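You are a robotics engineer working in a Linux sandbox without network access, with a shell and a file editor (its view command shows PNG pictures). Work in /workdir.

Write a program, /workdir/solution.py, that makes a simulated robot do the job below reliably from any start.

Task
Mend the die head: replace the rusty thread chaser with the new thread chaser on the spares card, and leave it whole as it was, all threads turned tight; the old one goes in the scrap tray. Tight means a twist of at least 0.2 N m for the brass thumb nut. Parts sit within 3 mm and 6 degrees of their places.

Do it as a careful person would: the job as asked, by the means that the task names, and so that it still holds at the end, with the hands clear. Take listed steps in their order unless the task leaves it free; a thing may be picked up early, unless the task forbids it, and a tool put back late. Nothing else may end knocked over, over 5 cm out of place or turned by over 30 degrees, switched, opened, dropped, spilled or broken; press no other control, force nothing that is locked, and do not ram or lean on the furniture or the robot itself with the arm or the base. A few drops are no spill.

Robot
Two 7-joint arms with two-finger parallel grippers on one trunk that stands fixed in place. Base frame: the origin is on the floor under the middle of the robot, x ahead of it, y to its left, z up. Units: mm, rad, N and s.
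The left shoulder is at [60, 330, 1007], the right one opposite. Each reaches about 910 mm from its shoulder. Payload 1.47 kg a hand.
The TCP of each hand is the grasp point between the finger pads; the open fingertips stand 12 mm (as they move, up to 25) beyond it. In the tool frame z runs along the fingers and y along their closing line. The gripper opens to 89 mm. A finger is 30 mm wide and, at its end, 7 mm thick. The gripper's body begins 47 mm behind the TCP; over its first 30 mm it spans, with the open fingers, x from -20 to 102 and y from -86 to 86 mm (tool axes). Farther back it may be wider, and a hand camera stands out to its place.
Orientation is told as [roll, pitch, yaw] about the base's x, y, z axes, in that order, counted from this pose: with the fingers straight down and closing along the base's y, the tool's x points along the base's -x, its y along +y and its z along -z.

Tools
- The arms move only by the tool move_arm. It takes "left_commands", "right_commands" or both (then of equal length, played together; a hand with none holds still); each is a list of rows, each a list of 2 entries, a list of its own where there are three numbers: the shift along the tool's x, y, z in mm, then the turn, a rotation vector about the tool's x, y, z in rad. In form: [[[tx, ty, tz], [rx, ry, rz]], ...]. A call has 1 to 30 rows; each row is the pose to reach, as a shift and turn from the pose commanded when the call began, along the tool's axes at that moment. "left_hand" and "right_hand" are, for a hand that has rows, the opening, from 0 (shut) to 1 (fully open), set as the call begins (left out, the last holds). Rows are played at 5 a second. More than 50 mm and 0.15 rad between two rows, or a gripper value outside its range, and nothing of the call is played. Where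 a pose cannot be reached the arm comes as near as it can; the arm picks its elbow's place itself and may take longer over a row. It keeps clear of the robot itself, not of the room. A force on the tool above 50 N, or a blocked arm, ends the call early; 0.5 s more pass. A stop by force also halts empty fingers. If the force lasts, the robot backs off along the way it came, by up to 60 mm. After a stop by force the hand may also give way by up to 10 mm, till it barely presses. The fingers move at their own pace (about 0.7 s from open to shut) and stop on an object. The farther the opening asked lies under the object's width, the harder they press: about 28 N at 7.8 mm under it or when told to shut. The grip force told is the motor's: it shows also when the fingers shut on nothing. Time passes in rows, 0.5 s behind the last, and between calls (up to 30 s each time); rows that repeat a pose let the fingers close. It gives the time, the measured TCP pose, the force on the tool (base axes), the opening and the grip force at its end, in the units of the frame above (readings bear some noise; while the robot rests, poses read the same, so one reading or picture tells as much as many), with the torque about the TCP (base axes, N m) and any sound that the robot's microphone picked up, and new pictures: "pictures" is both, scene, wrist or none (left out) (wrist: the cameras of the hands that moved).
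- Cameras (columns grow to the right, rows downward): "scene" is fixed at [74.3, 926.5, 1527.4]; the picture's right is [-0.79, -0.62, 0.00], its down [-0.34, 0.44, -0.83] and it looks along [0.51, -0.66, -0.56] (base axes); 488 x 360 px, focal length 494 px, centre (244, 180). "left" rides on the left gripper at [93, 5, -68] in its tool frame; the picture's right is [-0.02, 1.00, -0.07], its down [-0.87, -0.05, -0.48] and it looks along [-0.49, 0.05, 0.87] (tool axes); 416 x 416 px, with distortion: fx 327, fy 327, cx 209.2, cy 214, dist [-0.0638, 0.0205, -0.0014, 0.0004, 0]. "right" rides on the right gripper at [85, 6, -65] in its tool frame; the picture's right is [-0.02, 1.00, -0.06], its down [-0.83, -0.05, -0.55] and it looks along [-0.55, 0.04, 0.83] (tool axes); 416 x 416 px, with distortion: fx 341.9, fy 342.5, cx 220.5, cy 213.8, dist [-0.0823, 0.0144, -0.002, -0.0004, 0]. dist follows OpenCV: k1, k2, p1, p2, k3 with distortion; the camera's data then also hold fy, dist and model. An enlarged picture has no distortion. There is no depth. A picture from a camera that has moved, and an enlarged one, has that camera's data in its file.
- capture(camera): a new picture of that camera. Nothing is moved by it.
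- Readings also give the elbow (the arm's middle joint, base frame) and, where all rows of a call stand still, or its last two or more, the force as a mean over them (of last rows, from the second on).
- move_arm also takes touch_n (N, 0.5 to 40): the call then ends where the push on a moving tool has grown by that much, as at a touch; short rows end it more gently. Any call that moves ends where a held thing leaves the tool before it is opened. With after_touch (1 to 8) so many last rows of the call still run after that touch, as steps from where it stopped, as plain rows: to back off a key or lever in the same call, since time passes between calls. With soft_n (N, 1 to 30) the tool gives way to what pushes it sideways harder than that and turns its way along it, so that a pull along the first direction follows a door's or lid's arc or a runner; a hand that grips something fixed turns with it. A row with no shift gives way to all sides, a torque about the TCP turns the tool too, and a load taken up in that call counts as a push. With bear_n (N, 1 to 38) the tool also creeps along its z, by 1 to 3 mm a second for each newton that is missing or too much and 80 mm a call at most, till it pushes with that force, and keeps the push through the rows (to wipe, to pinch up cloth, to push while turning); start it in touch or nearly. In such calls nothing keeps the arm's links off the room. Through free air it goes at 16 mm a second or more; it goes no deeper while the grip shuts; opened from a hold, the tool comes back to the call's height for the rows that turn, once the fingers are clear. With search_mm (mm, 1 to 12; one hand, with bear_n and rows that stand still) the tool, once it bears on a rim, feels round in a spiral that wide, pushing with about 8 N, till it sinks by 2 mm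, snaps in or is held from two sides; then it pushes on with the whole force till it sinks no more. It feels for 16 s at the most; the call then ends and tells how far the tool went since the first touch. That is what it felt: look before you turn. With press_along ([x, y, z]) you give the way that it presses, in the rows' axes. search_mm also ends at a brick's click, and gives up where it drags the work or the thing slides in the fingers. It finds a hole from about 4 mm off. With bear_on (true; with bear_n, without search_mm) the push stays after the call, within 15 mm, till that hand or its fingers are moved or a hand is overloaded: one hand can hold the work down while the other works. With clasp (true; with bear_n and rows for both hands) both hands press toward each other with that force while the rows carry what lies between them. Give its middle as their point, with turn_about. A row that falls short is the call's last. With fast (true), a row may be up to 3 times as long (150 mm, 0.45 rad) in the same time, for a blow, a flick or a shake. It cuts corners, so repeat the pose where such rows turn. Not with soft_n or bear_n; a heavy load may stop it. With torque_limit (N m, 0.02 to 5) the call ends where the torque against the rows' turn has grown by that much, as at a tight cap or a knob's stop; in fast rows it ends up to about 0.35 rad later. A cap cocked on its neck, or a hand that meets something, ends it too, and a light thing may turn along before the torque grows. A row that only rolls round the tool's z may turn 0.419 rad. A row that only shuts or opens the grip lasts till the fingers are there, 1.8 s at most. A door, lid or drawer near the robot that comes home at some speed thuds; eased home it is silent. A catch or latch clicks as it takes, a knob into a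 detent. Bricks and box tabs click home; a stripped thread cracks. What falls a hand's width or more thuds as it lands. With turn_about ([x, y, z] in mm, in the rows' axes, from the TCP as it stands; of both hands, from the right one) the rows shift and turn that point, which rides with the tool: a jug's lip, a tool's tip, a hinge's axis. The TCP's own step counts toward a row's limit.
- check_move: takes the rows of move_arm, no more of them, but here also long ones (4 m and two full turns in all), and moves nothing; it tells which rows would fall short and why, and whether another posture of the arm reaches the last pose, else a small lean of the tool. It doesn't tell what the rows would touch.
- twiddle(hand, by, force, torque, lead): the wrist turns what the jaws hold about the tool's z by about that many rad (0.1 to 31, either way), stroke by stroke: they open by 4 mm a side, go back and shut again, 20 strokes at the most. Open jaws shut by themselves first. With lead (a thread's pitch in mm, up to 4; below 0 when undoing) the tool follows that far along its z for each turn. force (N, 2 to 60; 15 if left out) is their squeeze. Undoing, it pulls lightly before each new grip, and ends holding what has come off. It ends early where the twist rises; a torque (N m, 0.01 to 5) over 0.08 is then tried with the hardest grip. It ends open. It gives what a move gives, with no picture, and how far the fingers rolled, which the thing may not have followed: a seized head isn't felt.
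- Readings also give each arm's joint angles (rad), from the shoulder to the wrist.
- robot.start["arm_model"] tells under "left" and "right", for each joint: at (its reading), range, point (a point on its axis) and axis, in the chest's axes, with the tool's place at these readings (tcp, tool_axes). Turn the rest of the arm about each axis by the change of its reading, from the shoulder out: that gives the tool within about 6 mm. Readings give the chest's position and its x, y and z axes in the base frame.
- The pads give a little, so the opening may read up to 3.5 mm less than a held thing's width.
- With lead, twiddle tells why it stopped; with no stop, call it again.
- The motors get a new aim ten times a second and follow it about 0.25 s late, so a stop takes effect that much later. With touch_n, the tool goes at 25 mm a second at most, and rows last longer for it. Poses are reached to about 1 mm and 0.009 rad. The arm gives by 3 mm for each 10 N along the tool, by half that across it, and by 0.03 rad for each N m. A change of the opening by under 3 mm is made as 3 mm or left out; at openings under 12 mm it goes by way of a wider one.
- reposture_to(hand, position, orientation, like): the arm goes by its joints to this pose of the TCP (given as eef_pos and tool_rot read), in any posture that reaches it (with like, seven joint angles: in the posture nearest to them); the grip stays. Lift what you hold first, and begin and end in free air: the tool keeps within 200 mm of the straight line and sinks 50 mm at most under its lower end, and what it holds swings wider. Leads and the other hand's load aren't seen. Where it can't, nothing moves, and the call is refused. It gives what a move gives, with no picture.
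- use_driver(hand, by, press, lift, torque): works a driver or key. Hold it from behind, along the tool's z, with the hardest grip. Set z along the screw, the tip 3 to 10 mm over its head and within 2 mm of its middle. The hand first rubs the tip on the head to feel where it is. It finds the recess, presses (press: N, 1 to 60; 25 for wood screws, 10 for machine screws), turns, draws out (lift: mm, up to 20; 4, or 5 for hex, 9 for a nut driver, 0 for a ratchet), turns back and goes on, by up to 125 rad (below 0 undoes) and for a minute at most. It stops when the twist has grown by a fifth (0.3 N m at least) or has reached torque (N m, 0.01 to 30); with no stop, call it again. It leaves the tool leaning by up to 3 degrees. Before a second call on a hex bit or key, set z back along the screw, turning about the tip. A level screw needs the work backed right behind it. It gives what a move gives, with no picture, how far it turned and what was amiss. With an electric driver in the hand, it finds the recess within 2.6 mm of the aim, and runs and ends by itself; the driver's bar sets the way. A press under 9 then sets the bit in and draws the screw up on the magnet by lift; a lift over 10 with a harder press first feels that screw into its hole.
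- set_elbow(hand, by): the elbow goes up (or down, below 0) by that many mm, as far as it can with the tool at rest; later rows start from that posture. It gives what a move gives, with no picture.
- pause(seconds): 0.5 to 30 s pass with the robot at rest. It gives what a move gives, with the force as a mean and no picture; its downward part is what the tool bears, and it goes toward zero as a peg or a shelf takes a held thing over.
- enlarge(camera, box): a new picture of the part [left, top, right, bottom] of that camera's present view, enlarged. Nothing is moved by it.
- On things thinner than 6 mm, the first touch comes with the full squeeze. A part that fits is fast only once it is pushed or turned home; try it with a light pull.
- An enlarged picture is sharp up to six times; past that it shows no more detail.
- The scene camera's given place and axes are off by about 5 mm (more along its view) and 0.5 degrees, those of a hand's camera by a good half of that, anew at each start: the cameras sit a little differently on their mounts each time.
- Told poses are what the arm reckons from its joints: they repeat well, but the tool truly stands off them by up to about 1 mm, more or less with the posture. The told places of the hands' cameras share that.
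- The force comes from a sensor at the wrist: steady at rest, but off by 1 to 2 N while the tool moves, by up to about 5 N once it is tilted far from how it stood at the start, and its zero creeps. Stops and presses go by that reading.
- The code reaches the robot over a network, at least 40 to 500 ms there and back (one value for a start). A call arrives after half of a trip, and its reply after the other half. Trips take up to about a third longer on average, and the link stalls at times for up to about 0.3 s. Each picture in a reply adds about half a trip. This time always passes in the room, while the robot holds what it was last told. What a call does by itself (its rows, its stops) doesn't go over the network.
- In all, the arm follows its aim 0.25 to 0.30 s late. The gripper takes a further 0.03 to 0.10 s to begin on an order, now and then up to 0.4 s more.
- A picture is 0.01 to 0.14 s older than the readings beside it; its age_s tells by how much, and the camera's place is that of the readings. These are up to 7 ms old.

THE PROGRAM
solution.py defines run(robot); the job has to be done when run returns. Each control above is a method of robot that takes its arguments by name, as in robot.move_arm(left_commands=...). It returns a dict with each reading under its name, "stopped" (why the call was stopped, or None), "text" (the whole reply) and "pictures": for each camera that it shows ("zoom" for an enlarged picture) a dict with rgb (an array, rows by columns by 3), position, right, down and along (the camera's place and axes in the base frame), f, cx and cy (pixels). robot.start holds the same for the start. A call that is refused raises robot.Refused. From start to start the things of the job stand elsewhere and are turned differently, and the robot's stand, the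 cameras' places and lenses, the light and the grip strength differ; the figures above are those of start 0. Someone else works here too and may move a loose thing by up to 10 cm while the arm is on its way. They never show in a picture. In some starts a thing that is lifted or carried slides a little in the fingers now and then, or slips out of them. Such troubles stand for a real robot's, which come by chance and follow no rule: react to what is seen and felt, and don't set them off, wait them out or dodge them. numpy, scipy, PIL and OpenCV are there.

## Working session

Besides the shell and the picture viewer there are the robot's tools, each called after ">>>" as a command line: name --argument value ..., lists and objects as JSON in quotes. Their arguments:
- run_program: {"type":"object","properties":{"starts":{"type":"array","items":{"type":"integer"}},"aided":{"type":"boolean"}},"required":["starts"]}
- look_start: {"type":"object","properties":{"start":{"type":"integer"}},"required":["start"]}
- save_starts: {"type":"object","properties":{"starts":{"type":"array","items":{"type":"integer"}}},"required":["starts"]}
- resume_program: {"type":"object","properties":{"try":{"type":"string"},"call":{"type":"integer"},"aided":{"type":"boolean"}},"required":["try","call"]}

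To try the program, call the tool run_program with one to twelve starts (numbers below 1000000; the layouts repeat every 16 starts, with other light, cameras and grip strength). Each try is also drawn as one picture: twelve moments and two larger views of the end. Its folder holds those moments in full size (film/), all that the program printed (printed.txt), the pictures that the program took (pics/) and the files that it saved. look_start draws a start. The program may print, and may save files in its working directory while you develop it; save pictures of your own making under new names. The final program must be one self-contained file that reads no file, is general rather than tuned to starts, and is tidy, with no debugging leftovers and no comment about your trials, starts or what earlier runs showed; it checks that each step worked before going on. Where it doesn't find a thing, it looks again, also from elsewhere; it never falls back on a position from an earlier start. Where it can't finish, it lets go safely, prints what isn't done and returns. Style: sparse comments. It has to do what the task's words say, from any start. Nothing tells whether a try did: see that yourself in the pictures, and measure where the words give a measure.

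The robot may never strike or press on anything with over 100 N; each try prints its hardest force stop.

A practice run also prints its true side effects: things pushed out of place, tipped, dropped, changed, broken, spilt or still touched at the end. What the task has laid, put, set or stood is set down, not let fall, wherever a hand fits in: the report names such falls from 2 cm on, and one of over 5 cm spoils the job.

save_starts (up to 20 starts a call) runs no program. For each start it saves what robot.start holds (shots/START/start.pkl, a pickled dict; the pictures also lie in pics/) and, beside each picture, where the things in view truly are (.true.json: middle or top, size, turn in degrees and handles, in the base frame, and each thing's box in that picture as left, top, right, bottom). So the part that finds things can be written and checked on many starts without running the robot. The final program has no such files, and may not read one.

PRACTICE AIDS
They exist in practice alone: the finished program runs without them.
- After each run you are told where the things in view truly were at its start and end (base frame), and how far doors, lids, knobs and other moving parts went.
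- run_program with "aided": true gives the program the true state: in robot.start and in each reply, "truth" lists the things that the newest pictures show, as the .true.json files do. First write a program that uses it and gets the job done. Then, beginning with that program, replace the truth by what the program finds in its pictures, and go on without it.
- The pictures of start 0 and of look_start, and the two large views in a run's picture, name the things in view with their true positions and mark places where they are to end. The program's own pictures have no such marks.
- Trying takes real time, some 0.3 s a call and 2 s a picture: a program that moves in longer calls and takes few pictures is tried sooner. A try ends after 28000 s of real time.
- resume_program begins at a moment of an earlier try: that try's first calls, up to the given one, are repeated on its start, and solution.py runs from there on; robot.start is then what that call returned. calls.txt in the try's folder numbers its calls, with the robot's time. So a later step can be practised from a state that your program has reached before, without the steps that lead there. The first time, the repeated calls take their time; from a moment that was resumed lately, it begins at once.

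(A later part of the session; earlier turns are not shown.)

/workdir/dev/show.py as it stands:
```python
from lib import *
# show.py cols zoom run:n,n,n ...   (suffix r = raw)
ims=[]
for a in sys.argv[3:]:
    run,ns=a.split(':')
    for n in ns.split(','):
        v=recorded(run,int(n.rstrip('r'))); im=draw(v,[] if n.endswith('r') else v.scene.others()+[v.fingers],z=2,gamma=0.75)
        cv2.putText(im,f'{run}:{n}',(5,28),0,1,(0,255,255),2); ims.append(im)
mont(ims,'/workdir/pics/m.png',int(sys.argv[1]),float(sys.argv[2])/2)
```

```bash
cd /workdir && for k in 2; do echo == $k; cat runs/019_start$k/printed.txt; grep -nE "^ {0,6}(>|!!|<)" runs/019_start$k/log.txt | cut -c1-170 | head -150; done; ls runs/019_start2
```

```text
== 2
trying again: the rusty thread chaser did not reach the tray's floor
trying again: the rusty thread chaser needs another grasp
trying again: the right arm fell short
trying again: the new thread chaser is not where it was
trying again: the new thread chaser was not found
trying again: the new thread chaser was not found
trying again: the fingers missed the new thread chaser
not done: the fingers missed the new thread chaser
1: > mend
4:   > find_head
5:     > sweep (-170,-50,50,170)
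17:     < sweep (v0,v1,v2,v3) cpu 0.1
18:     > calibrate (v0,v1,v2,v3)
22:   < find_head None cpu 12.2
23:   > survey
24:     > sweep [-175.28  -65.28   39.72  149.72  254.72  364.72]
40:     < sweep (v4,v5,v6,v7,v8) cpu 0.2
41:   < survey (v4,v5,v6,v7,v8) cpu 2.0
42:   > calibrate (v4,v5,v6,v7,v8)
43:   > measure_head
44:     > face [631.35  94.72 793.92] 90 0.00 () 80
47:     > face [631.35  94.72 793.92] 90 1.10 (left) 55
50:     > face [631.35  94.72 793.92] 90 2.20 (left) 30
54:   < measure_head None cpu 2.0
55:   > search new thread chaser (v4,v5,v6,v7,v8)
56:     > face [ 679.2  -125.52  753.79] 125 0.20 () 70
62:     > face [ 679.2  -125.52  753.79] 125 1.40 (right) 70
65:     > recognise new thread chaser@[679.2 -125.5 742.8 y59.6 t0.0] (v13,v14)
78:     < recognise True cpu 2.0
79:   < search None cpu 4.5
80:   > attempt  thumb nut@[625.3 133.4 798.8 y99.9 t0.0]
81:     > remove_nut thumb nut@[625.3 133.4 798.8 y99.9 t0.0]
205:   > attempt  thumb nut@[638.9 54.7 800.2 y-80.1 t0.0]
206:     > remove_nut thumb nut@[638.9 54.7 800.2 y-80.1 t0.0]
318:   > attempt  cover@[632.1 94.0 791.2 y99.9 t0.0]
319:     > remove_cover cover@[632.1 94.0 791.2 y99.9 t0.0]
355:   > attempt  die head@[632.1 94.1 742.8 y99.9 t0.0]
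356:     > find_rusty die head@[632.1 94.1 742.8 y99.9 t0.0]
366:     < find_rusty rusty thread chaser@[655.1 77.3 767.7 y-35.4 t0.0] cpu 1.0
367:   < attempt rusty thread chaser@[655.1 77.3 767.7 y-35.4 t0.0] cpu 1.0
368:   > attempt  rusty thread chaser@[655.1 77.3 767.7 y-35.4 t0.0]
369:     > scrap rusty thread chaser@[655.1 77.3 767.7 y-35.4 t0.0]
411:     > recover rusty thread chaser@[657.6 260.7 766.5 y179.7 t0.0] the rusty thread chaser did not reach the tray's floor
414:     > park
425:     > scrap rusty thread chaser@[581.5 -119.5 742.3 y-90.1 t0.0]
452:     > recover rusty thread chaser@[581.7 -118.8 741.6 y90.0 t0.0] the rusty thread chaser needs another grasp
459:     > scrap rusty thread chaser@[581.7 -118.8 741.6 y90.0 t0.0]
523:     < scrap None cpu 3.7
524:   < attempt None cpu 6.0
525:   > attempt  new thread chaser@[679.1 -126.9 743.5 y64.4 t0.0]
526:     > fit_spare new thread chaser@[679.1 -126.9 743.5 y64.4 t0.0]
607:     > recover new thread chaser@[655.0 78.5 769.0 y-34.4 t0.0] the right arm fell short
614:     > fit_spare new thread chaser@[655.0 78.5 769.0 y-34.4 t0.0]
641:     > recover new thread chaser@[655.0 78.5 769.0 y-34.4 t0.0] the new thread chaser is not where it was
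648:     > search new thread chaser
863:     > recover new thread chaser the new thread chaser was not found
870:     > search new thread chaser
1088:     > recover new thread chaser the new thread chaser was not found
1095:     > search new thread chaser
1246:     < search None cpu 21.0
1247:     > fit_spare new thread chaser@[616.0 -43.8 748.0 y94.7 t0.0]
1295:     > recover new thread chaser@[616.3 -43.8 748.4 y94.4 t0.0] the fingers missed the new thread chaser
1302:     > search new thread chaser
1499:     < search None cpu 24.2
1500:     > fit_spare new thread chaser@[614.0 -43.7 748.7 y93.9 t0.0]
1547:     !! attempt Lost('the fingers missed the new thread chaser')
1548:   !! mend Lost('the fingers missed the new thread chaser')
1549: > retire
bare.png
calls.txt
film
film.png
log.txt
pics
printed.txt
solution.py
views.pkl
```

View /workdir/runs/019_start2/film.png

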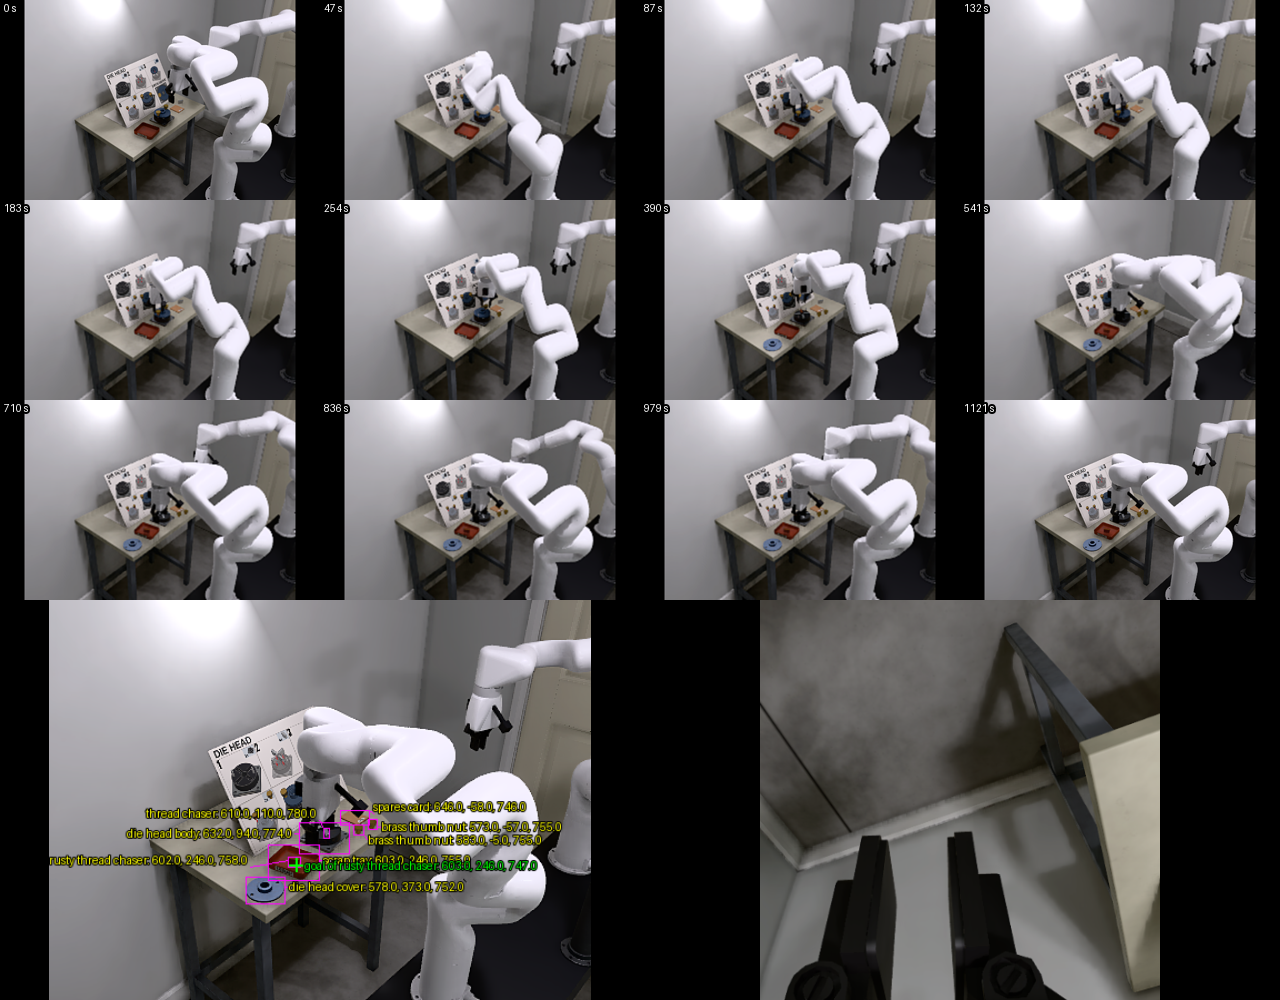

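```bash
cd /workdir && sed -n '368,460p;560,648p;1545,1560p' runs/019_start2/log.txt | grep -v "support" | cut -c1-230
```

```text
   > attempt  rusty thread chaser@[655.1 77.3 767.7 y-35.4 t0.0]
     > scrap rusty thread chaser@[655.1 77.3 767.7 y-35.4 t0.0]
       > fetch rusty thread chaser@[655.1 77.3 767.7 y-35.4 t0.0] (12) scrap tray@[605.3 246.9 742.6 y14.4 t0.0]
         > plan rusty thread chaser@[655.1 77.3 767.7 y-35.4 t0.0] (12) scrap tray@[605.3 246.9 742.6 y14.4 t0.0]
         < plan (left,[-0.7 0.0 39.7 y180.0 t6.9]) cpu 0.0
         > pick rusty thread chaser@[655.1 77.3 767.7 y-35.4 t0.0] left [-0.7 0.0 39.7 y180.0 t6.9]
           > reach_for rusty thread chaser@[655.1 77.3 767.7 y-35.4 t0.0] left [-0.7 0.0 39.7 y180.0 t6.9]
             390 l 14 [653.0 77.5 873.1 y144.4 t6.8] e [-1.6 -0.2 -0.4] F [0.1 0.4 0. ] M -0.01 w 28.8   
             look 26
             > recognise rusty thread chaser@[655.1 77.3 767.7 y-35.4 t0.0] (v26)
             < recognise True cpu 0.2
             393 l 6 [653.3 78.2 823.6 y145.0 t6.8] e [-1.5  0.1 -0.2] F [0.3 0.3 0.2] M -0.01 w 16.8   
             look 27
             > recognise rusty thread chaser@[655.3 77.7 767.8 y-34.8 t0.0] (v26,v27)
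             < recognise True cpu 0.4
             395 l 4 [653.4 78.2 823.9 y145.0 t6.9] e [-1.4  0.3 -0.2] F [0.5 0.2 0.4] M -0.02 w 16.8 {'touch_n': 6}  
             396 l 3 [655.0 77.6 823.9 y144.5 t6.9] e [-0.6 -0.1 -0.3] F [ 0.1 -0.2  0.4] M 0.0 w 16.8 {'touch_n': 6}  
             398 l 4 [654.7 77.5 808.1 y144.5 t6.9] e [-0.1 -0.4  0.3] F [0.2 0.  0.4] M 0.0 w 16.8 {'touch_n': 6}  
           < reach_for (v26,v27) cpu 0.7
           399 l 1 [654.7 77.5 808.1 y144.5 t6.9] e [-0.1 -0.4  0.3] F [0.3 0.2 0.5] M 0.0 w 12.0   
           > take rusty thread chaser@[655.3 77.5 768.1 y-35.1 t0.0]
             look 28
           401 l 5 [654.1 77.6 826.3 y144.5 t6.9] e [-0.7 -0.3  0.5] F [ 0.3  0.1 -0.4] M -0.01 w 12.0 {'touch_n': 25}  
       > face [605.34 246.95 742.6 ] 190
         407 l 25 [566.7 237.2 932.3 y14.2 t0.2] e [ 0.6  0.2 -0.3] F [ 0.5  0.2 -0.5] M 0.0 w 12.0   
       look 29
       > carry (12) scrap tray@[656.4 260.7 741.5 y15.1 t0.0]
         409 l 5 [657.4 260.5 873.5 y-0.3 t6.5] e [ 0.5 -0.2  0. ] F [ 0.3  0.3 -0.6] M 0.0 w 12.0   
       < carry [656.9 260.7 785.1 y-0.0 t6.8] cpu 0.0
       > set_down [656.9 260.7 785.1 y-0.0 t6.8] 8
         410 l 3 [657.9 260.6 817.7 y-0.3 t6.5] e [ 1.  -0.1  0.6] F [ 0.3  0.2 -0.4] M 0.01 w 12.0   
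         412 l 14 [657.9 260.7 806.2 y-0.3 t6.5] e [0. 0. 0.] F [ 0.2  0.4 -0.2] M 0.0 w 12.0 {'touch_n': 3.5} stopped in row 5 (left hand): the force on the tool changed by as much as was asked; the commanded pose now lies on the
       < set_down False cpu 0.0
       !! scrap Trouble("the rusty thread chaser did not reach the tray's floor")
     > recover rusty thread chaser@[657.6 260.7 766.5 y179.7 t0.0] the rusty thread chaser did not reach the tray's floor
       413 l 3 [658.0 260.6 806.2 y-0.3 t6.5] e [ 0.1 -0.1  0. ] F [0.4 0.8 0.1] M 0.01 w 12.0   
       415 l 6 [657.5 260.3 873.5 y-0.3 t6.5] e [-0.5 -0.3  0. ] F [ 0.4  0.4 -0.5] M 0.01 w 12.0   
     > park
       > carry (24)
         419 l 15 [581.6 -118.9 874.2 y89.9 t7.1] e [-0.4 -0.1  0.7] F [ 0.2  0.1 -0.2] M -0.01 w 12.0   
       < carry [582.0 -118.8 781.1 y90.0 t6.8] cpu 0.0
       > set_down [582.0 -118.8 781.1 y90.0 t6.8] 3
         420 l 4 [581.7 -119.2 813.6 y89.9 t6.8] e [-0.3 -0.4  0.5] F [ 0.4 -0.1  0.1] M -0.01 w 12.0   
         423 l 14 [581.7 -119.0 782.0 y89.9 t6.8] e [0. 0. 0.] F [0.  0.3 1.2] M 0.0 w 12.0 {'touch_n': 3.5} stopped in row 13 (left hand): the force on the tool changed by as much as was asked; the commanded pose now lies on the 
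         > let_go
           424 l 1 [581.7 -119.0 782.0 y89.9 t6.8] e [0. 0. 0.] F [0.2 0.2 0.3] M 0.0 w 17.1   
           426 l 4 [581.8 -119.3 798.4 y89.9 t6.8] e [ 0.1 -0.3  0.4] F [ 0.3 -0.1  0.2] M -0.01 w 17.1 {'touch_n': 15}  
       < set_down True cpu 0.0
     > scrap rusty thread chaser@[581.5 -119.5 742.3 y-90.1 t0.0]
       > fetch rusty thread chaser@[581.5 -119.5 742.3 y-90.1 t0.0] (12) scrap tray@[656.4 260.7 741.5 y15.1 t0.0]
         > plan rusty thread chaser@[581.5 -119.5 742.3 y-90.1 t0.0] (12) scrap tray@[656.4 260.7 741.5 y15.1 t0.0]
         < plan (left,[0.0 0.0 38.5 y180.0 t0.0]) cpu 0.0
         > pick rusty thread chaser@[581.5 -119.5 742.3 y-90.1 t0.0] left [0.0 0.0 38.5 y180.0 t0.0]
           > reach_for rusty thread chaser@[581.5 -119.5 742.3 y-90.1 t0.0] left [0.0 0.0 38.5 y180.0 t0.0]
             428 l 7 [581.1 -119.8 872.9 y89.9 t0.0] e [-0.4 -0.3 -0.6] F [ 0.3  0.1 -0.1] M -0.01 w 17.1   
             429 l 1 [581.2 -119.9 873.6 y89.9 t0.0] e [-0.3 -0.4  0.1] F [0.5 0.3 0.2] M 0.0 w 29.1   
             look 30
             > recognise rusty thread chaser@[581.5 -119.5 742.3 y-90.1 t0.0] (v30)
             < recognise True cpu 1.3
             !! reach_for Trouble('the rusty thread chaser needs another grasp')
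           !! pick Trouble('the rusty thread chaser needs another grasp')
         !! fetch Trouble('the rusty thread chaser needs another grasp')
       !! scrap Trouble('the rusty thread chaser needs another grasp')
     > recover rusty thread chaser@[581.7 -118.8 741.6 y90.0 t0.0] the rusty thread chaser needs another grasp
       432 l 3 [581.2 -119.9 873.5 y89.9 t0.0] e [-0.3 -0.4  0. ] F [0.5 0.2 0.1] M 0.0 w 29.1   
       433 l 1 [581.1 -119.9 873.5 y89.9 t0.0] e [-0.4 -0.4  0. ] F [0.4 0.4 0. ] M 0.0 w 29.1   
       434 l 2 [581.1 -119.9 873.5 y89.9 t0.0] e [0. 0. 0.] F [0.3 0.2 0. ] M 0.0 w 29.1   
       > retire
         437 l 13 [407.8 339.9 999.1 y17.3 t0.2] e [-2.2 -0.1 -0.9] F [0.2 0.  0.1] M 0.0 w 29.1   
         440 l 2 [410.3 339.4 1000.7 y16.9 t0.4] e [ 0.3 -0.6  0.7] F [0.4 0.  0.3] M 0.0 w 29.1   
     > scrap rusty thread chaser@[581.7 -118.8 741.6 y90.0 t0.0]
       > fetch rusty thread chaser@[581.7 -118.8 741.6 y90.0 t0.0] (12) scrap tray@[656.4 260.7 741.5 y15.1 t0.0]
             < recognise True cpu 2.1
             499 r 4 [678.0 -130.0 798.2 y-116.4 t14.2] e [ 0.2 -0.9 -0.6] F [-0.2  0.2  0.2] M -0.02 w 16.8 {'touch_n': 6}  
             500 r 3 [678.5 -129.5 799.2 y-116.4 t14.2] e [ 0.7 -1.  -0. ] F [-0.2  0.4  0.2] M -0.02 w 16.8 {'touch_n': 6}  
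             502 r 4 [677.8 -129.8 782.8 y-116.4 t14.3] e [-0.  -0.7  0.3] F [-0.1  0.1  0. ] M -0.01 w 16.8 {'touch_n': 6}  
           < reach_for (v35,v36) cpu 3.7
           503 r 1 [677.9 -129.9 782.8 y-116.4 t14.3] e [ 0.1 -0.8  0.3] F [0.1 0.1 0.1] M -0.01 w 12.0   
           > take new thread chaser@[678.6 -127.6 741.9 y63.7 t0.0]
             look 37
           505 r 5 [678.0 -129.5 800.7 y-116.4 t14.3] e [ 0.2 -0.4  0.2] F [-0.3  0.5 -0.5] M -0.02 w 12.0 {'touch_n': 25}  
         < pick None cpu 3.7
       < fetch None cpu 3.8
       > insert new thread chaser@[678.7 -128.3 741.9 y63.4 t0.0] 37.75
         > offer new thread chaser@[678.7 -128.3 741.9 y63.4 t0.0] 37.75
           > carry ([655.1 77.3 767.8 y-35.2 t0.0])
             510 r 21 [653.4 78.5 873.3 y144.7 t14.2] e [-0.1 -0.  -0.2] F [-0.1 -0.4 -0.8] M 0.01 w 12.0   
           < carry [653.5 78.5 808.5 y144.8 t14.4] cpu 0.0
           look 38
           > track_head (v38) [655.1 77.3 767.8 y-35.2 t0.0]
           512 r 5 [653.8 79.4 835.8 y145.2 t14.2] e [ 0.4 -0.1 -0.1] F [-0.1 -0.4 -0.7] M 0.02 w 12.0   
           look 39
           look 40
           > track_head (v38,v39) [655.0 78.3 768.8 y-34.9 t0.0]
           515 r 2 [653.4 79.0 826.2 y145.3 t14.2] e [ 0.  -0.5  0.4] F [ 0.2 -0.1 -0.7] M -0.01 w 12.0   
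           516 r 4 [653.4 79.0 825.9 y145.3 t14.2] e [ 0.  -0.5  0.1] F [ 0.  -0.1 -0.7] M -0.01 w 12.0 {'touch_n': 6}  
           517 r 3 [653.4 79.0 825.9 y145.3 t14.2] e [ 0.  -0.7  0.1] F [ 0.1  0.  -0.7] M -0.01 w 12.0 {'touch_n': 6}  
           519 r 3 [653.8 79.8 825.6 y144.8 t14.7] e [ 0.5 -0.2 -0.2] F [-0.1 -0.1 -0.7] M 0.0 w 12.0 {'touch_n': 6}  
           520 r 3 [653.4 79.7 825.9 y145.2 t14.2] e [ 0.3 -0.1 -0. ] F [-0.4 -0.2 -0.6] M 0.01 w 12.0 {'touch_n': 6}  
         < offer 16.34 cpu 1.4
         522 r 20 [653.5 79.6 818.9 y145.2 t14.2] e [0. 0. 0.] F [ 0.  -0.3 -0.5] M 0.01 w 12.0 {'touch_n': 4} stopped in row 10 (right hand): the force on the tool changed by as much as was asked; the commanded pose now lies on t
         541 r 5 [653.4 80.3 809.7 y145.9 t14.9] e [0. 0. 0.] F [-3.6 -8.2  9.6] M -0.28 w 12.0 {'bear_n': 8, 'search_mm': 2.5}  
         ["right joints allow a turn about the tool's z of: [2.094, -4.538]", 'the right tool went since the first touch: [-0.3, 1.0, 0.3]'] [ 1.01  1.2  -0.78  0.86  0.5   1.19  1.1 ]
         > let_go
           542 r 1 [653.3 80.4 809.9 y145.9 t14.9] e [-0.1  0.1  0.2] F [ 0.1 -0.2  0.4] M 0.0 w 17.1   
           544 r 4 [650.9 85.3 818.6 y145.3 t14.6] e [0. 0. 0.] F [ 0.  -0.4 -0.1] M 0.0 w 17.1 {'touch_n': 15}  
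           !! let_go Trouble('the right arm fell short')
         !! insert Trouble('the right arm fell short')
       !! fit_spare Trouble('the right arm fell short')
     > recover new thread chaser@[655.0 78.5 769.0 y-34.4 t0.0] the right arm fell short
       545 r 3 [650.9 85.2 818.4 y145.3 t14.6] e [ 0.  -0.1 -0.2] F [ 0.  -0.4  0. ] M 0.0 w 17.1   
       546 r 1 [650.9 85.2 818.4 y145.3 t14.6] e [ 0.  -0.1 -0.2] F [-0.1 -0.4  0. ] M 0.01 w 17.1   
       547 r 5 [652.0 84.8 874.3 y145.3 t14.6] e [ 1.1 -0.4 -0.2] F [ 0.2 -0.2 -0.3] M 0.0 w 17.1   
       > retire
         554 r 30 [411.9 -340.7 1001.9 y-16.9 t0.3] e [ 1.9 -0.7  1.9] F [ 0.4 -0.2  0.1] M -0.01 w 17.1   
         557 r 2 [410.3 -339.9 1000.0 y-17.2 t0.2] e [0.3 0.1 0. ] F [ 0.3 -0.3  0.1] M 0.0 w 17.1   
     > fit_spare new thread chaser@[655.0 78.5 769.0 y-34.4 t0.0]
       > fetch new thread chaser@[655.0 78.5 769.0 y-34.4 t0.0] ([654.9 78.3 768.8 y-34.9 t0.0])
         > plan new thread chaser@[655.0 78.5 769.0 y-34.4 t0.0] ([654.9 78.3 768.8 y-34.9 t0.0])
         < plan (left,[-0.7 0.0 39.7 y180.0 t6.9]) cpu 0.0
         > pick new thread chaser@[655.0 78.5 769.0 y-34.4 t0.0] left [-0.7 0.0 39.7 y180.0 t6.9]
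           > reach_for new thread chaser@[655.0 78.5 769.0 y-34.4 t0.0] left [-0.7 0.0 39.7 y180.0 t6.9]
             > retire
             561 l 20 [654.1 79.3 874.2 y146.1 t7.1] e [-0.3  0.4 -0.3] F [-0.3 -0.1 -0.6] M 0.02 w 29.1   
             look 41
             > recognise new thread chaser@[655.0 78.5 769.0 y-34.4 t0.0] (v41)
             < recognise False cpu 1.2
             !! reach_for Lost('the new thread chaser is not where it was')
           !! pick Lost('the new thread chaser is not where it was')
         !! fetch Lost('the new thread chaser is not where it was')
       !! fit_spare Lost('the new thread chaser is not where it was')
     > recover new thread chaser@[655.0 78.5 769.0 y-34.4 t0.0] the new thread chaser is not where it was
       564 l 3 [654.1 79.3 874.6 y146.0 t7.1] e [-0.3  0.4  0.1] F [-0.3  0.  -0.2] M 0.01 w 29.1   
       565 l 1 [654.1 79.3 874.6 y146.0 t7.1] e [-0.3  0.4  0.1] F [-0.2  0.1 -0.1] M -0.01 w 29.1   
       566 l 2 [654.1 79.3 874.6 y146.0 t7.1] e [0. 0. 0.] F [-0.3 -0.1  0. ] M 0.01 w 29.1   
       > retire
         571 l 20 [411.1 341.0 1000.7 y16.9 t0.3] e [1.1 1.  0.7] F [ 0.1  0.3 -0.3] M 0.01 w 29.1   
         572 l 2 [411.3 340.9 1000.8 y17.0 t0.3] e [1.3 0.9 0.8] F [-0.1  0.1 -0.1] M 0.01 w 29.1   
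     > search new thread chaser
         !! fetch Lost('the fingers missed the new thread chaser')
       !! fit_spare Lost('the fingers missed the new thread chaser')
     !! attempt Lost('the fingers missed the new thread chaser')
   !! mend Lost('the fingers missed the new thread chaser')
 > retire
   1120 r 18 [410.1 -339.5 1000.0 y-17.0 t0.5] e [0.1 0.5 0. ] F [ 0.4 -0.8 -0.6] M 0.0 w 16.8   
   1121 r 2 [410.1 -339.5 999.9 y-17.1 t0.4] e [ 0.1  0.5 -0.1] F [ 0.5 -0.9 -0.6] M 0.0 w 16.8   
 cpu 143.837533257
```

```bash
cd /workdir/dev && export OMP_NUM_THREADS=1 && python3 show.py 3 0.9 019_start2:6r,7r,29r,30,39,40,41,41r,33r; cd ..; for k in 6 7 8; do echo == $k; cat runs/019_start$k/printed.txt; grep -nE "^ {0,4}(>|!!)" runs/019_start$k/log.txt | cut -c1-150 | grep -v attempt | tail -n +6; done
```

```text
== 6
trying again: the right arm was stopped on its way: stopped in row 9 (right hand): the held thing left the tool; the commanded pose is now the measured one
trying again: the thumb nut is not where it was
trying again: the thumb nut is not where it was
trying again: the thumb nut was not found
trying again: the thumb nut was not found
trying again: the thumb nut is not where it was
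not done: the thumb nut is not where it was
57:   > search new thread chaser (v4,v5,v6,v7,v8)
1263:   !! mend Lost('the thumb nut is not where it was')
1264: > retire
== 7
trying again: the new thread chaser needs another grasp
trying again: the new thread chaser has been moved
trying again: the new thread chaser slid in the fingers
trying again: the cover slid in the fingers
trying again: the left arm was stopped on its way: stopped in row 8 (left hand): the held thing left the tool; the commanded pose is now the measured one
trying again: the left arm was stopped on its way: stopped in row 5 (left hand): the held thing left the tool; the commanded pose is now the measured one
trying again: the thumb nut is not where it was
trying again: the thumb nut was not found
trying again: the thumb nut is not where it was
trying again: the thumb nut is not where it was
trying again: the thumb nut is not where it was
not done: the thumb nut was not found
57:   > search new thread chaser (v4,v5,v6,v7,v8)
1785:   !! mend Trouble('the thumb nut was not found')
1786: > retire
== 8
trying again: the left arm fell short
trying again: the left arm fell short
trying again: the left arm fell short
trying again: the left arm fell short
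trying again: the left arm fell short
not done: the left arm fell short
54:   > search new thread chaser (v4,v5,v6,v7,v8)
322:   !! mend Trouble('the left arm fell short')
323: > retire
```

View /workdir/pics/m.png

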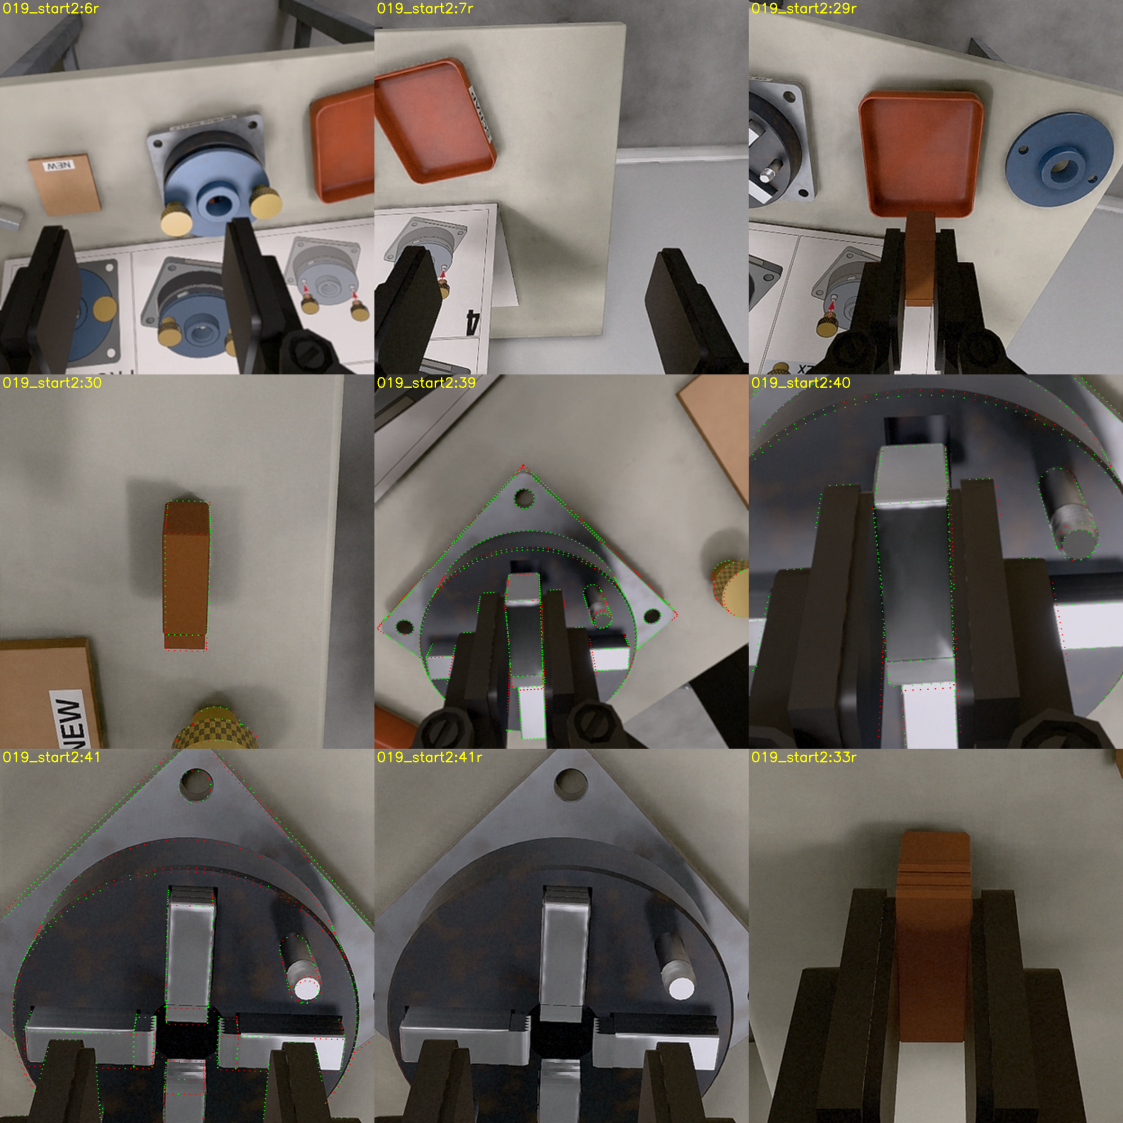

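```bash
cd /workdir && sed -n '285,330p' runs/019_start8/log.txt | grep -v "support" | cut -c1-420
```

```text
       > carry (24)
       > carry (24)
         325 l 7 [650.4 1.3 862.6 y74.6 t0.3] e [0. 0. 0.] F [ 0.3 -0.1 -1.3] M 0.0 w 27.4   SHORT
         ['left hand out of reach, approached as far as the arm can: row 1 (row 1: joint 1 at its end (1 is at the shoulder); short by 4.0 mm and 0.087 rad)', "left joints allow a turn about the tool's z of: [2.094, -3.84]"] [ 3.07 -1.38 -1.56  1.03 -1.42  1.68 -0.87]
         !! carry Trouble('the left arm fell short')
       !! park Trouble('the left arm fell short')
     > recover thumb nut@[638.3 31.8 798.0 y0.0 t0.0] the left arm fell short
       327 l 3 [650.4 1.3 862.7 y74.6 t0.3] e [0.  0.  0.1] F [ 0.2  0.1 -1.1] M 0.0 w 27.4   
       328 l 2 [650.4 1.3 862.6 y74.6 t0.3] e [ 0.  -0.  -0.1] F [ 0.2 -0.1 -1.1] M 0.0 w 27.4   
     > park
       > carry (24)
       > carry (24)
         329 l 7 [649.9 0.4 863.8 y73.1 t0.7] e [0. 0. 0.] F [-0.3  0.2 -1.1] M 0.0 w 27.4   SHORT
         ['left hand out of reach, approached as far as the arm can: row 1 (row 1: joint 1 at its end (1 is at the shoulder); short by 4.0 mm and 0.087 rad)', "left joints allow a turn about the tool's z of: [2.094, -3.84]"] [ 3.06 -1.38 -1.56  1.05 -1.42  1.67 -0.89]
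         !! carry Trouble('the left arm fell short')
       !! park Trouble('the left arm fell short')
     > recover thumb nut@[638.3 31.8 798.0 y0.0 t0.0] the left arm fell short
       330 l 3 [649.9 0.5 863.5 y73.1 t0.6] e [ 0.   0.1 -0.3] F [-0.2 -0.1 -1.2] M 0.01 w 27.4   
       331 l 2 [649.9 0.5 863.6 y73.1 t0.6] e [0.  0.  0.1] F [ 0.   0.2 -1.2] M 0.0 w 27.4   
     > park
       > carry (24)
       > carry (24)
         332 l 7 [649.9 0.5 863.3 y71.6 t0.6] e [0. 0. 0.] F [-0.2 -0.2 -1.3] M -0.01 w 27.4   SHORT
         ['left hand out of reach, approached as far as the arm can: row 1 (row 1: joint 1 at its end (1 is at the shoulder); short by 4.0 mm and 0.087 rad)', "left joints allow a turn about the tool's z of: [2.094, -3.84]"] [ 3.06 -1.38 -1.56  1.05 -1.42  1.67 -0.92]
         !! carry Trouble('the left arm fell short')
       !! park Trouble('the left arm fell short')
     > recover thumb nut@[638.3 31.8 798.0 y0.0 t0.0] the left arm fell short
       334 l 3 [649.9 0.5 863.4 y71.6 t0.6] e [0.  0.  0.1] F [ 0.   0.2 -1.1] M 0.0 w 27.4   
       335 l 2 [649.9 0.5 863.3 y71.6 t0.6] e [ 0.   0.  -0.1] F [-0.1 -0.3 -0.9] M 0.0 w 27.4   
     > park
       > carry (24)
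       > carry (24)
         336 l 7 [650.5 0.6 863.1 y70.4 t0.7] e [0. 0. 0.] F [-0.1  0.2 -0.9] M 0.0 w 27.4   SHORT
         ['left hand out of reach, approached as far as the arm can: row 1 (row 1: joint 1 at its end (1 is at the shoulder); short by 4.0 mm and 0.087 rad)', "left joints allow a turn about the tool's z of: [2.094, -4.014]"] [ 3.05 -1.38 -1.56  1.05 -1.42  1.67 -0.94]
         !! carry Trouble('the left arm fell short')
       !! park Trouble('the left arm fell short')
     !! attempt Trouble('the left arm fell short')
   !! mend Trouble('the left arm fell short')
 > retire
   340 l 16 [410.9 340.4 1000.8 y17.2 t0.3] e [0.9 0.4 0.8] F [ 0.   0.2 -1.3] M 0.0 w 27.0   
   344 l 2 [409.6 339.2 1000.4 y17.0 t0.1] e [-0.4 -0.8  0.4] F [ 0.6  0.1 -1. ] M 0.0 w 27.0   
 cpu 23.531318163
```

```bash
cd /workdir && for k in 4 6 7; do echo == $k; grep -n -B9 -A3 "^ *[0-9]* [lr] .*left the tool" runs/019_start$k/log.txt | grep -v support | cut -c1-190; done
```

```text
== 4
477-           482 l 1 [594.3 123.5 774.3 y24.3 t0.1] e [-0.1  0.5 -0.6] F [-0.4  1.1 -0.1] M -0.02 w 39.3   
478-           > take cover@[594.4 123.0 743.1 y114.2 t0.0]
479-             look 38
480-           484 l 5 [594.3 123.8 791.9 y24.3 t0.1] e [-0.1  0.8 -1. ] F [ 0.2  0.3 -3.8] M 0.01 w 39.3 {'touch_n': 25}  
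481-         < pick None cpu 5.9
482-       < fetch None cpu 6.0
483-       > insert cover@[593.9 123.4 743.1 y114.2 t0.0] 61.10
484-         > offer cover@[593.9 123.4 743.1 y114.2 t0.0] 61.10
485-           > carry ([623.8 -5.4 790.5 y95.4 t0.0])
486:             486 l 12 [594.6 122.9 868.0 y24.3 t0.2] e [0. 0. 0.] F [0.8 0.6 0.2] M 0.01 w 0.0  stopped in row 5 (left hand): the held thing left the tool; the commanded pose is now the 
487-             !! carry Trouble('the left arm was stopped on its way: stopped in row 5 (left hand): the held thing left the tool; the commanded pose is now the measured one')
488-           !! offer Trouble('the left arm was stopped on its way: stopped in row 5 (left hand): the held thing left the tool; the commanded pose is now the measured one')
489-         !! insert Trouble('the left arm was stopped on its way: stopped in row 5 (left hand): the held thing left the tool; the commanded pose is now the measured one')
== 6
153-         > is_free thumb nut@[631.6 -90.2 798.4 y0.0 t0.0]
154-           182 r 3 [631.2 -90.3 841.4 y28.7 t0.0] e [-0.4 -0.1  0.4] F [-0.3  0.3 -0.7] M -0.01 w 27.3   
155-           183 r 3 [631.2 -90.1 838.4 y28.7 t0.0] e [-0.4  0.1  0.4] F [-0.5  0.1 -0.5] M -0.01 w 27.3   
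156-         < is_free True cpu 0.0
157-         185 r 5 [631.3 -90.3 846.4 y28.7 t0.0] e [-0.3 -0.1  0.4] F [-0.2  0.3 -0.4] M -0.02 w 27.3 {'touch_n': 8}  
158-         > take thumb nut@[631.6 -90.2 806.4 y0.0 t0.0]
159-           look 17
160-       > park
161-         > carry (24)
162:           188 r 9 [546.3 -147.3 870.9 y-1.1 t0.1] e [0. 0. 0.] F [-0.2 -0.1  0.1] M -0.02 w 0.0  stopped in row 9 (right hand): the held thing left the tool; the commanded pose is now t
163-           !! carry Trouble('the right arm was stopped on its way: stopped in row 9 (right hand): the held thing left the tool; the commanded pose is now the measured one')
164-         !! park Trouble('the right arm was stopped on its way: stopped in row 9 (right hand): the held thing left the tool; the commanded pose is now the measured one')
165-       !! remove_nut Trouble('the right arm was stopped on its way: stopped in row 9 (right hand): the held thing left the tool; the commanded pose is now the measured one')
== 7
829-       654 l 3 [650.9 -38.7 844.9 y11.7 t0.0] e [-0.4  0.2 -0.4] F [ 1.1  0.3 -3.6] M 0.0 w 38.9   
830-       655 l 3 [650.5 -39.2 870.3 y11.7 t0.0] e [-0.4 -0.5  0.3] F [ 1.4  1.  -4.1] M 0.0 w 38.9   
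831-     > park
832-       > carry ([636.0 -258.6 738.0 y102.3 t0.0],[636.0 -258.6 738.0 y119.4 t0.0],[636.0 -258.6 738.0 y85.1 t0.0],[636.0 -258.6 738.0 y102.3 t0.0],[636.0 -258.6 738.0 y119.4 t0.0])
833-       > carry ([756.0 255.4 738.0 y102.3 t0.0],[756.0 255.4 738.0 y119.4 t0.0],[756.0 255.4 738.0 y85.1 t0.0],[756.0 255.4 738.0 y102.3 t0.0],[756.0 255.4 738.0 y119.4 t0.0])
834-       > carry ([680.0 -254.6 738.0 y102.3 t0.0],[680.0 -254.6 738.0 y119.4 t0.0],[680.0 -254.6 738.0 y85.1 t0.0],[680.0 -254.6 738.0 y102.3 t0.0],[680.0 -254.6 738.0 y119.4 t0.0])
835-       > carry ([724.0 -246.6 738.0 y102.3 t0.0],[724.0 -246.6 738.0 y119.4 t0.0],[724.0 -246.6 738.0 y85.1 t0.0],[724.0 -246.6 738.0 y102.3 t0.0],[724.0 -246.6 738.0 y119.4 t0.0])
836-       > carry ([726.0 75.4 738.0 y102.3 t0.0],[726.0 75.4 738.0 y119.4 t0.0],[726.0 75.4 738.0 y85.1 t0.0],[726.0 75.4 738.0 y102.3 t0.0],[726.0 75.4 738.0 y119.4 t0.0])
837-       > carry ([720.0 143.4 738.0 y102.3 t0.0],[720.0 143.4 738.0 y119.4 t0.0],[720.0 143.4 738.0 y85.1 t0.0],[720.0 143.4 738.0 y102.3 t0.0],[720.0 143.4 738.0 y119.4 t0.0])
838:         657 l 8 [721.0 144.1 870.8 y28.3 t2.1] e [0. 0. 0.] F [1.4 0.2 0.1] M 0.0 w 0.0  stopped in row 8 (left hand): the held thing left the tool; the commanded pose is now the measur
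839-         !! carry Trouble('the left arm was stopped on its way: stopped in row 8 (left hand): the held thing left the tool; the commanded pose is now the measured one')
840-       !! park Trouble('the left arm was stopped on its way: stopped in row 8 (left hand): the held thing left the tool; the commanded pose is now the measured one')
841-     > recover cover@[650.9 -38.7 812.5 y102.1 t0.0] the left arm was stopped on its way: stopped in row 8 (left 
--
956-           < recognise True cpu 0.2
958-           754 l 4 [589.3 -135.0 794.2 y30.2 t0.0] e [ 0.1  0.1 -0.1] F [1.6 0.7 0.4] M 0.0 w 35.6 {'touch_n': 6}  
959-           756 l 4 [589.9 -134.7 777.5 y30.2 t0.0] e [ 0.7  0.4 -0. ] F [1.2 0.4 0. ] M -0.01 w 35.6 {'touch_n': 6}  
960-         < reach_for (v76,v77) cpu 0.4
961-         757 l 1 [589.9 -134.7 777.7 y30.2 t0.0] e [0.7 0.4 0.2] F [1.2 0.6 0.1] M -0.01 w 27.4   
962-         > take thumb nut@[589.2 -135.1 738.0 y0.0 t0.0]
963-           look 78
964:         759 l 5 [589.6 -134.6 795.5 y30.2 t0.0] e [0. 0. 0.] F [1.4 0.4 0.6] M -0.01 w 0.0 {'touch_n': 25} stopped in row 5 (left hand): the held thing left the tool; the commanded pose
965-         !! pick Trouble('the left arm was stopped on its way: stopped in row 5 (left hand): the held thing left the tool; the commanded pose is now the measured one')
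966-       !! fit_nut Trouble('the left arm was stopped on its way: stopped in row 5 (left hand): the held thing left the tool; the commanded pose is now the measured one')
967-     > recover thumb nut@[589.0 -135.0 738.0 y0.0 t0.0] the left arm was stopped on its way: stopped in row 5 (left 
```

```bash
cd /workdir && sed -n '967,1110p' runs/019_start7/log.txt | grep -vE "^ *[0-9]+ [lr] " | cut -c1-150 | head -90
```

```text
     > recover thumb nut@[589.0 -135.0 738.0 y0.0 t0.0] the left arm was stopped on its way: stopped in row 5 (left 
       > retire
     > search thumb nut
       > survey
         > sweep [-308.66 -198.66  -93.66   16.34  121.34  231.34]
           look 79
           look 80
           look 81
           > retire
           look 82
           look 83
           look 84
         < sweep (v79,v80,v81,v82,v83) cpu 0.2
       < survey (v79,v80,v81,v82,v83) cpu 1.9
       > face [ 583.2  -129.86  749.43] 125 0.20 () 70
       look 85
       > face [ 583.2  -129.86  749.43] 125 1.40 (right) 70
       look 86
       > recognise thumb nut@[583.2 -129.9 737.7 y0.0 t0.0] (v85,v86)
         support thumb nut@[582.9 -130.9 737.8 y0.0 t0.0] s0.994 (v85,v86) 0.44
         support thumb nut@[576.5 -135.8 737.7 y0.0 t0.0] s0.994 (v85,v86) 0.31
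         support thumb nut@[588.0 -123.6 743.5 y0.0 t0.0] s0.994 (v85,v86) 0.37
       < recognise False cpu 0.3
       > face [ 655.2  -158.66  749.43] 125 0.20 () 70
       look 87
       > face [ 655.2  -158.66  749.43] 125 1.40 (right) 70
       look 88
       > recognise thumb nut@[655.2 -158.7 737.7 y0.0 t0.0] (v87,v88)
         support thumb nut@[654.8 -159.0 737.7 y0.0 t0.0] s0.994 (v87,v88) 0.22
         support thumb nut@[636.9 -170.3 743.6 y0.0 t0.0] s0.994 (v87,v88) 0.39
         support thumb nut@[652.0 -158.4 743.6 y0.0 t0.0] s0.994 (v87,v88) 0.23
       < recognise False cpu 0.3
       > face [ 678.   -152.66  755.43] 125 0.20 () 70
       look 89
       > face [ 678.   -152.66  755.43] 125 1.40 (right) 70
       look 90
       > recognise thumb nut@[678.0 -152.7 743.7 y0.0 t0.0] (v89,v90)
         support thumb nut@[678.9 -152.8 743.7 y0.0 t0.0] s0.994 (v89,v90) 0.03
         support thumb nut@[628.6 -162.6 743.6 y0.0 t0.0] s0.994 (v89,v90) 0.49
         support thumb nut@[639.2 -171.6 737.7 y0.0 t0.0] s0.994 (v89,v90) 0.53
       < recognise False cpu 0.3
       > face [ 874.8  -269.06  755.43] 125 0.20 () 70
       look 91
       > face [ 874.8  -269.06  755.43] 125 1.40 (right) 70
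       look 92
       > recognise thumb nut@[874.8 -269.1 743.7 y0.0 t0.0] (v91,v92)
         support thumb nut@[875.5 -269.5 743.7 y0.0 t0.0] s0.994 (v91,v92) 0.09
         support thumb nut@[899.9 -265.2 737.8 y0.0 t0.0] s0.994 (v91,v92) 0.22
         support thumb nut@[828.8 -277.5 737.7 y0.0 t0.0] s0.994 (v91,v92) 0.26
       < recognise False cpu 0.3
       > survey
         > sweep [-308.66 -198.66  -93.66   16.34  121.34  231.34]
           look 93
           look 94
           look 95
           > retire
           look 96
           look 97
           look 98
         < sweep (v93,v94,v95,v96,v97) cpu 0.2
       < survey (v93,v94,v95,v96,v97) cpu 2.0
       > face [ 584.4  -128.66  749.43] 125 0.80 () 70
         > retire
       look 99
       > face [ 584.4  -128.66  749.43] 125 2.00 (right) 70
       look 100
       > recognise thumb nut@[584.4 -128.7 737.7 y0.0 t0.0] (v99,v100)
         support thumb nut@[584.8 -128.2 737.6 y0.0 t0.0] s0.994 (v99,v100) 0.43
         support thumb nut@[579.5 -129.0 743.6 y0.0 t0.0] s0.994 (v99,v100) 0.36
         support thumb nut@[594.3 -119.3 743.7 y0.0 t0.0] s0.994 (v99,v100) 0.33
       < recognise False cpu 0.3
       > face [ 655.2  -158.66  749.43] 125 0.80 () 70
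       look 101
       > face [ 655.2  -158.66  749.43] 125 2.00 (right) 70
       look 102
       > recognise thumb nut@[655.2 -158.7 737.7 y0.0 t0.0] (v101,v102)
         support thumb nut@[654.8 -158.5 737.6 y0.0 t0.0] s0.994 (v101,v102) 0.22
         support thumb nut@[618.8 -172.5 743.7 y0.0 t0.0] s0.994 (v101,v102) 0.30
         support thumb nut@[657.8 -170.9 743.6 y0.0 t0.0] s0.994 (v101,v102) 0.22
       < recognise False cpu 0.3
       > face [ 676.8  -152.66  755.43] 125 0.80 () 70
       look 103
       > face [ 676.8  -152.66  755.43] 125 2.00 (right) 70
       look 104
       > recognise thumb nut@[676.8 -152.7 743.7 y0.0 t0.0] (v103,v104)
         support thumb nut@[676.7 -152.3 743.7 y0.0 t0.0] s0.994 (v103,v104) 0.00
         support thumb nut@[634.1 -162.2 737.8 y0.0 t0.0] s0.994 (v103,v104) 0.46
         support thumb nut@[680.4 -138.3 737.7 y0.0 t0.0] s0.994 (v103,v104) 0.18
       < recognise False cpu 0.3
       > face [ 592.8  -179.06  755.43] 125 0.80 () 70
```

```bash
cd /workdir/dev && export OMP_NUM_THREADS=1 && python3 show.py 3 0.9 019_start7:78,83r,85r,86r,99r,100r 019_start6:17,19r,20r; cd ..; grep -n -B12 "!! \(reach_for\|offer\)" runs/019_start7/log.txt | head -70 | cut -c1-170
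```

```text
515-               support new thread chaser@[564.1 162.8 737.3 y149.5 t0.0] s0.994 (v33) 0.70
516-               support new thread chaser@[559.9 165.2 737.2 y150.0 t0.0] s0.994 (v33) 0.76
517-               support new thread chaser@[557.7 166.5 737.2 y-30.1 t0.0] s0.994 (v33) 0.65
518-               support new thread chaser@[564.1 162.8 737.3 y149.5 t0.0] s0.994 (v33) 0.70
519-               support new thread chaser@[564.1 162.8 737.3 y-30.4 t0.0] s0.994 (v33) 0.91
520-               support new thread chaser@[568.1 160.4 737.2 y-30.0 t0.0] s0.994 (v33) 0.65
521-               support new thread chaser@[567.9 160.5 737.2 y150.1 t0.0] s0.994 (v33) 0.52
522-               support new thread chaser@[539.1 177.4 737.2 y149.5 t0.0] s0.994 (v33) 0.44
523-               support new thread chaser@[539.0 177.3 737.3 y-29.7 t0.0] s0.994 (v33) 0.30
524-               support new thread chaser@[545.6 173.6 737.2 y-30.9 t0.0] s0.994 (v33) 0.31
525-               support new thread chaser@[545.6 173.4 737.2 y149.9 t0.0] s0.994 (v33) 0.43
526-             < recognise True cpu 1.4
527:             !! reach_for Trouble('the new thread chaser needs another grasp')
--
565-               support new thread chaser@[562.9 162.8 737.2 y150.8 t0.0] s0.994 (v34,v35) 0.48
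566-               support new thread chaser@[558.5 165.2 737.1 y149.9 t0.0] s0.994 (v34,v35) 0.40
567-               support new thread chaser@[558.7 165.2 737.2 y-30.1 t0.0] s0.994 (v34,v35) 0.40
568-               support new thread chaser@[565.2 161.8 743.1 y150.1 t0.0] s0.994 (v34,v35) 0.44
569-               support new thread chaser@[565.1 161.8 743.2 y-29.8 t0.0] s0.994 (v34,v35) 0.44
570-               support new thread chaser@[570.3 159.0 743.2 y-29.3 t0.0] s0.994 (v34,v35) 0.32
571-               support new thread chaser@[570.0 159.1 743.2 y150.9 t0.0] s0.994 (v34,v35) 0.32
572-               support new thread chaser@[521.3 134.9 737.2 y3.6 t0.0] s0.994 (v34,v35) 0.30
573-               support new thread chaser@[521.3 135.1 737.2 y-177.6 t0.0] s0.994 (v34,v35) 0.27
574-               support new thread chaser@[516.4 134.4 737.2 y-176.5 t0.0] s0.994 (v34,v35) 0.29
575-               support new thread chaser@[517.7 134.6 737.2 y4.2 t0.0] s0.994 (v34,v35) 0.33
576-             < recognise False cpu 2.1
577:             !! reach_for Lost('the new thread chaser has been moved')
--
678-       < fetch None cpu 3.5
679-       > insert new thread chaser@[551.3 134.4 737.4 y-27.3 t0.0] 37.75
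680-         > offer new thread chaser@[551.3 134.4 737.4 y-27.3 t0.0] 37.75
681-           > carry ([666.3 -14.8 762.8 y57.3 t0.0])
682-             573 l 19 [666.4 -14.7 869.6 y57.2 t0.3] e [0.1 0.2 0.3] F [ 0.8  0.5 -0.6] M 0.0 w 11.5   
683-           < carry [666.3 -14.9 801.3 y57.3 t0.0] cpu 0.0
684-           look 47
685-           > track_head (v47) [666.3 -14.8 762.8 y57.3 t0.0]
686-             support die head@[651.3 -38.8 738.0 y102.3 t0.0] s0.994 (v47) 0.93
687-           575 l 5 [666.6 -14.9 828.4 y57.2 t0.3] e [0.  0.2 0.4] F [ 1.3  0.5 -0.6] M 0.01 w 11.5   
688-           look 48
689-           look 49
690:           !! offer Trouble('the new thread chaser slid in the fingers')
--
813-       < fetch None cpu 5.9
814-       > insert cover@[621.2 91.6 737.8 y121.0 t0.0] 61.10
815-         > offer cover@[621.2 91.6 737.8 y121.0 t0.0] 61.10
816-           > carry ([651.5 -38.7 784.7 y102.3 t0.0])
817-             649 l 12 [650.9 -39.2 868.9 y11.6 t0.1] e [-0.5 -0.4 -0.9] F [ 1.3  0.6 -4. ] M 0.0 w 38.9   
818-           < carry [651.4 -38.8 817.3 y12.0 t0.0] cpu 0.0
819-           look 59
820-           > track_head (v59) None
821-             support die head@[651.3 -38.9 738.0 y102.3 t0.0] s0.994 (v59) 0.82
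822-           652 l 4 [651.1 -38.6 845.0 y11.7 t0.0] e [-0.2  0.3 -0.3] F [ 1.1  0.5 -3.7] M 0.0 w 38.9   
823-           look 60
824-           look 61
825:           !! offer Trouble('the cover slid in the fingers')
--
1246-       > plan_strokes thumb nut@[599.8 -187.5 738.1 y-60.0 t0.0]
1247-       < plan_strokes (right,0,-2.30,0.50) cpu 0.2
1248-       > pick thumb nut@[599.8 -187.5 738.1 y0.0 t0.0] right [0.0 0.0 39.5 y-30.0 t0.0]
1249-         > reach_for thumb nut@[599.8 -187.5 738.1 y0.0 t0.0] right [0.0 0.0 39.5 y-30.0 t0.0]
1250-           1050 r 9 [600.0 -187.8 869.8 y-30.1 t0.3] e [ 0.2 -0.3  0.4] F [ 0.  -0.8  0.1] M 0.0 w 36.0   
1251-           1052 r 1 [600.1 -187.6 869.6 y-29.6 t0.3] e [ 0.3 -0.1  0.2] F [ 0.1 -0.8  0.1] M 0.0 w 47.9   
1252-           look 113
1253-           > recognise thumb nut@[599.8 -187.5 738.1 y0.0 t0.0] (v113)
1254-             support thumb nut@[600.2 -187.3 737.4 y0.0 t0.0] s0.994 (v113) 0.00
1255-             support thumb nut@[643.2 -165.5 737.4 y0.0 t0.0] s0.994 (v113) 0.50
1256-             support thumb nut@[641.5 -182.7 737.4 y0.0 t0.0] s0.994 (v113) 0.36
1257-           < recognise False cpu 0.2
1258:           !! reach_for Lost('the thumb nut is not where it was')
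--
```

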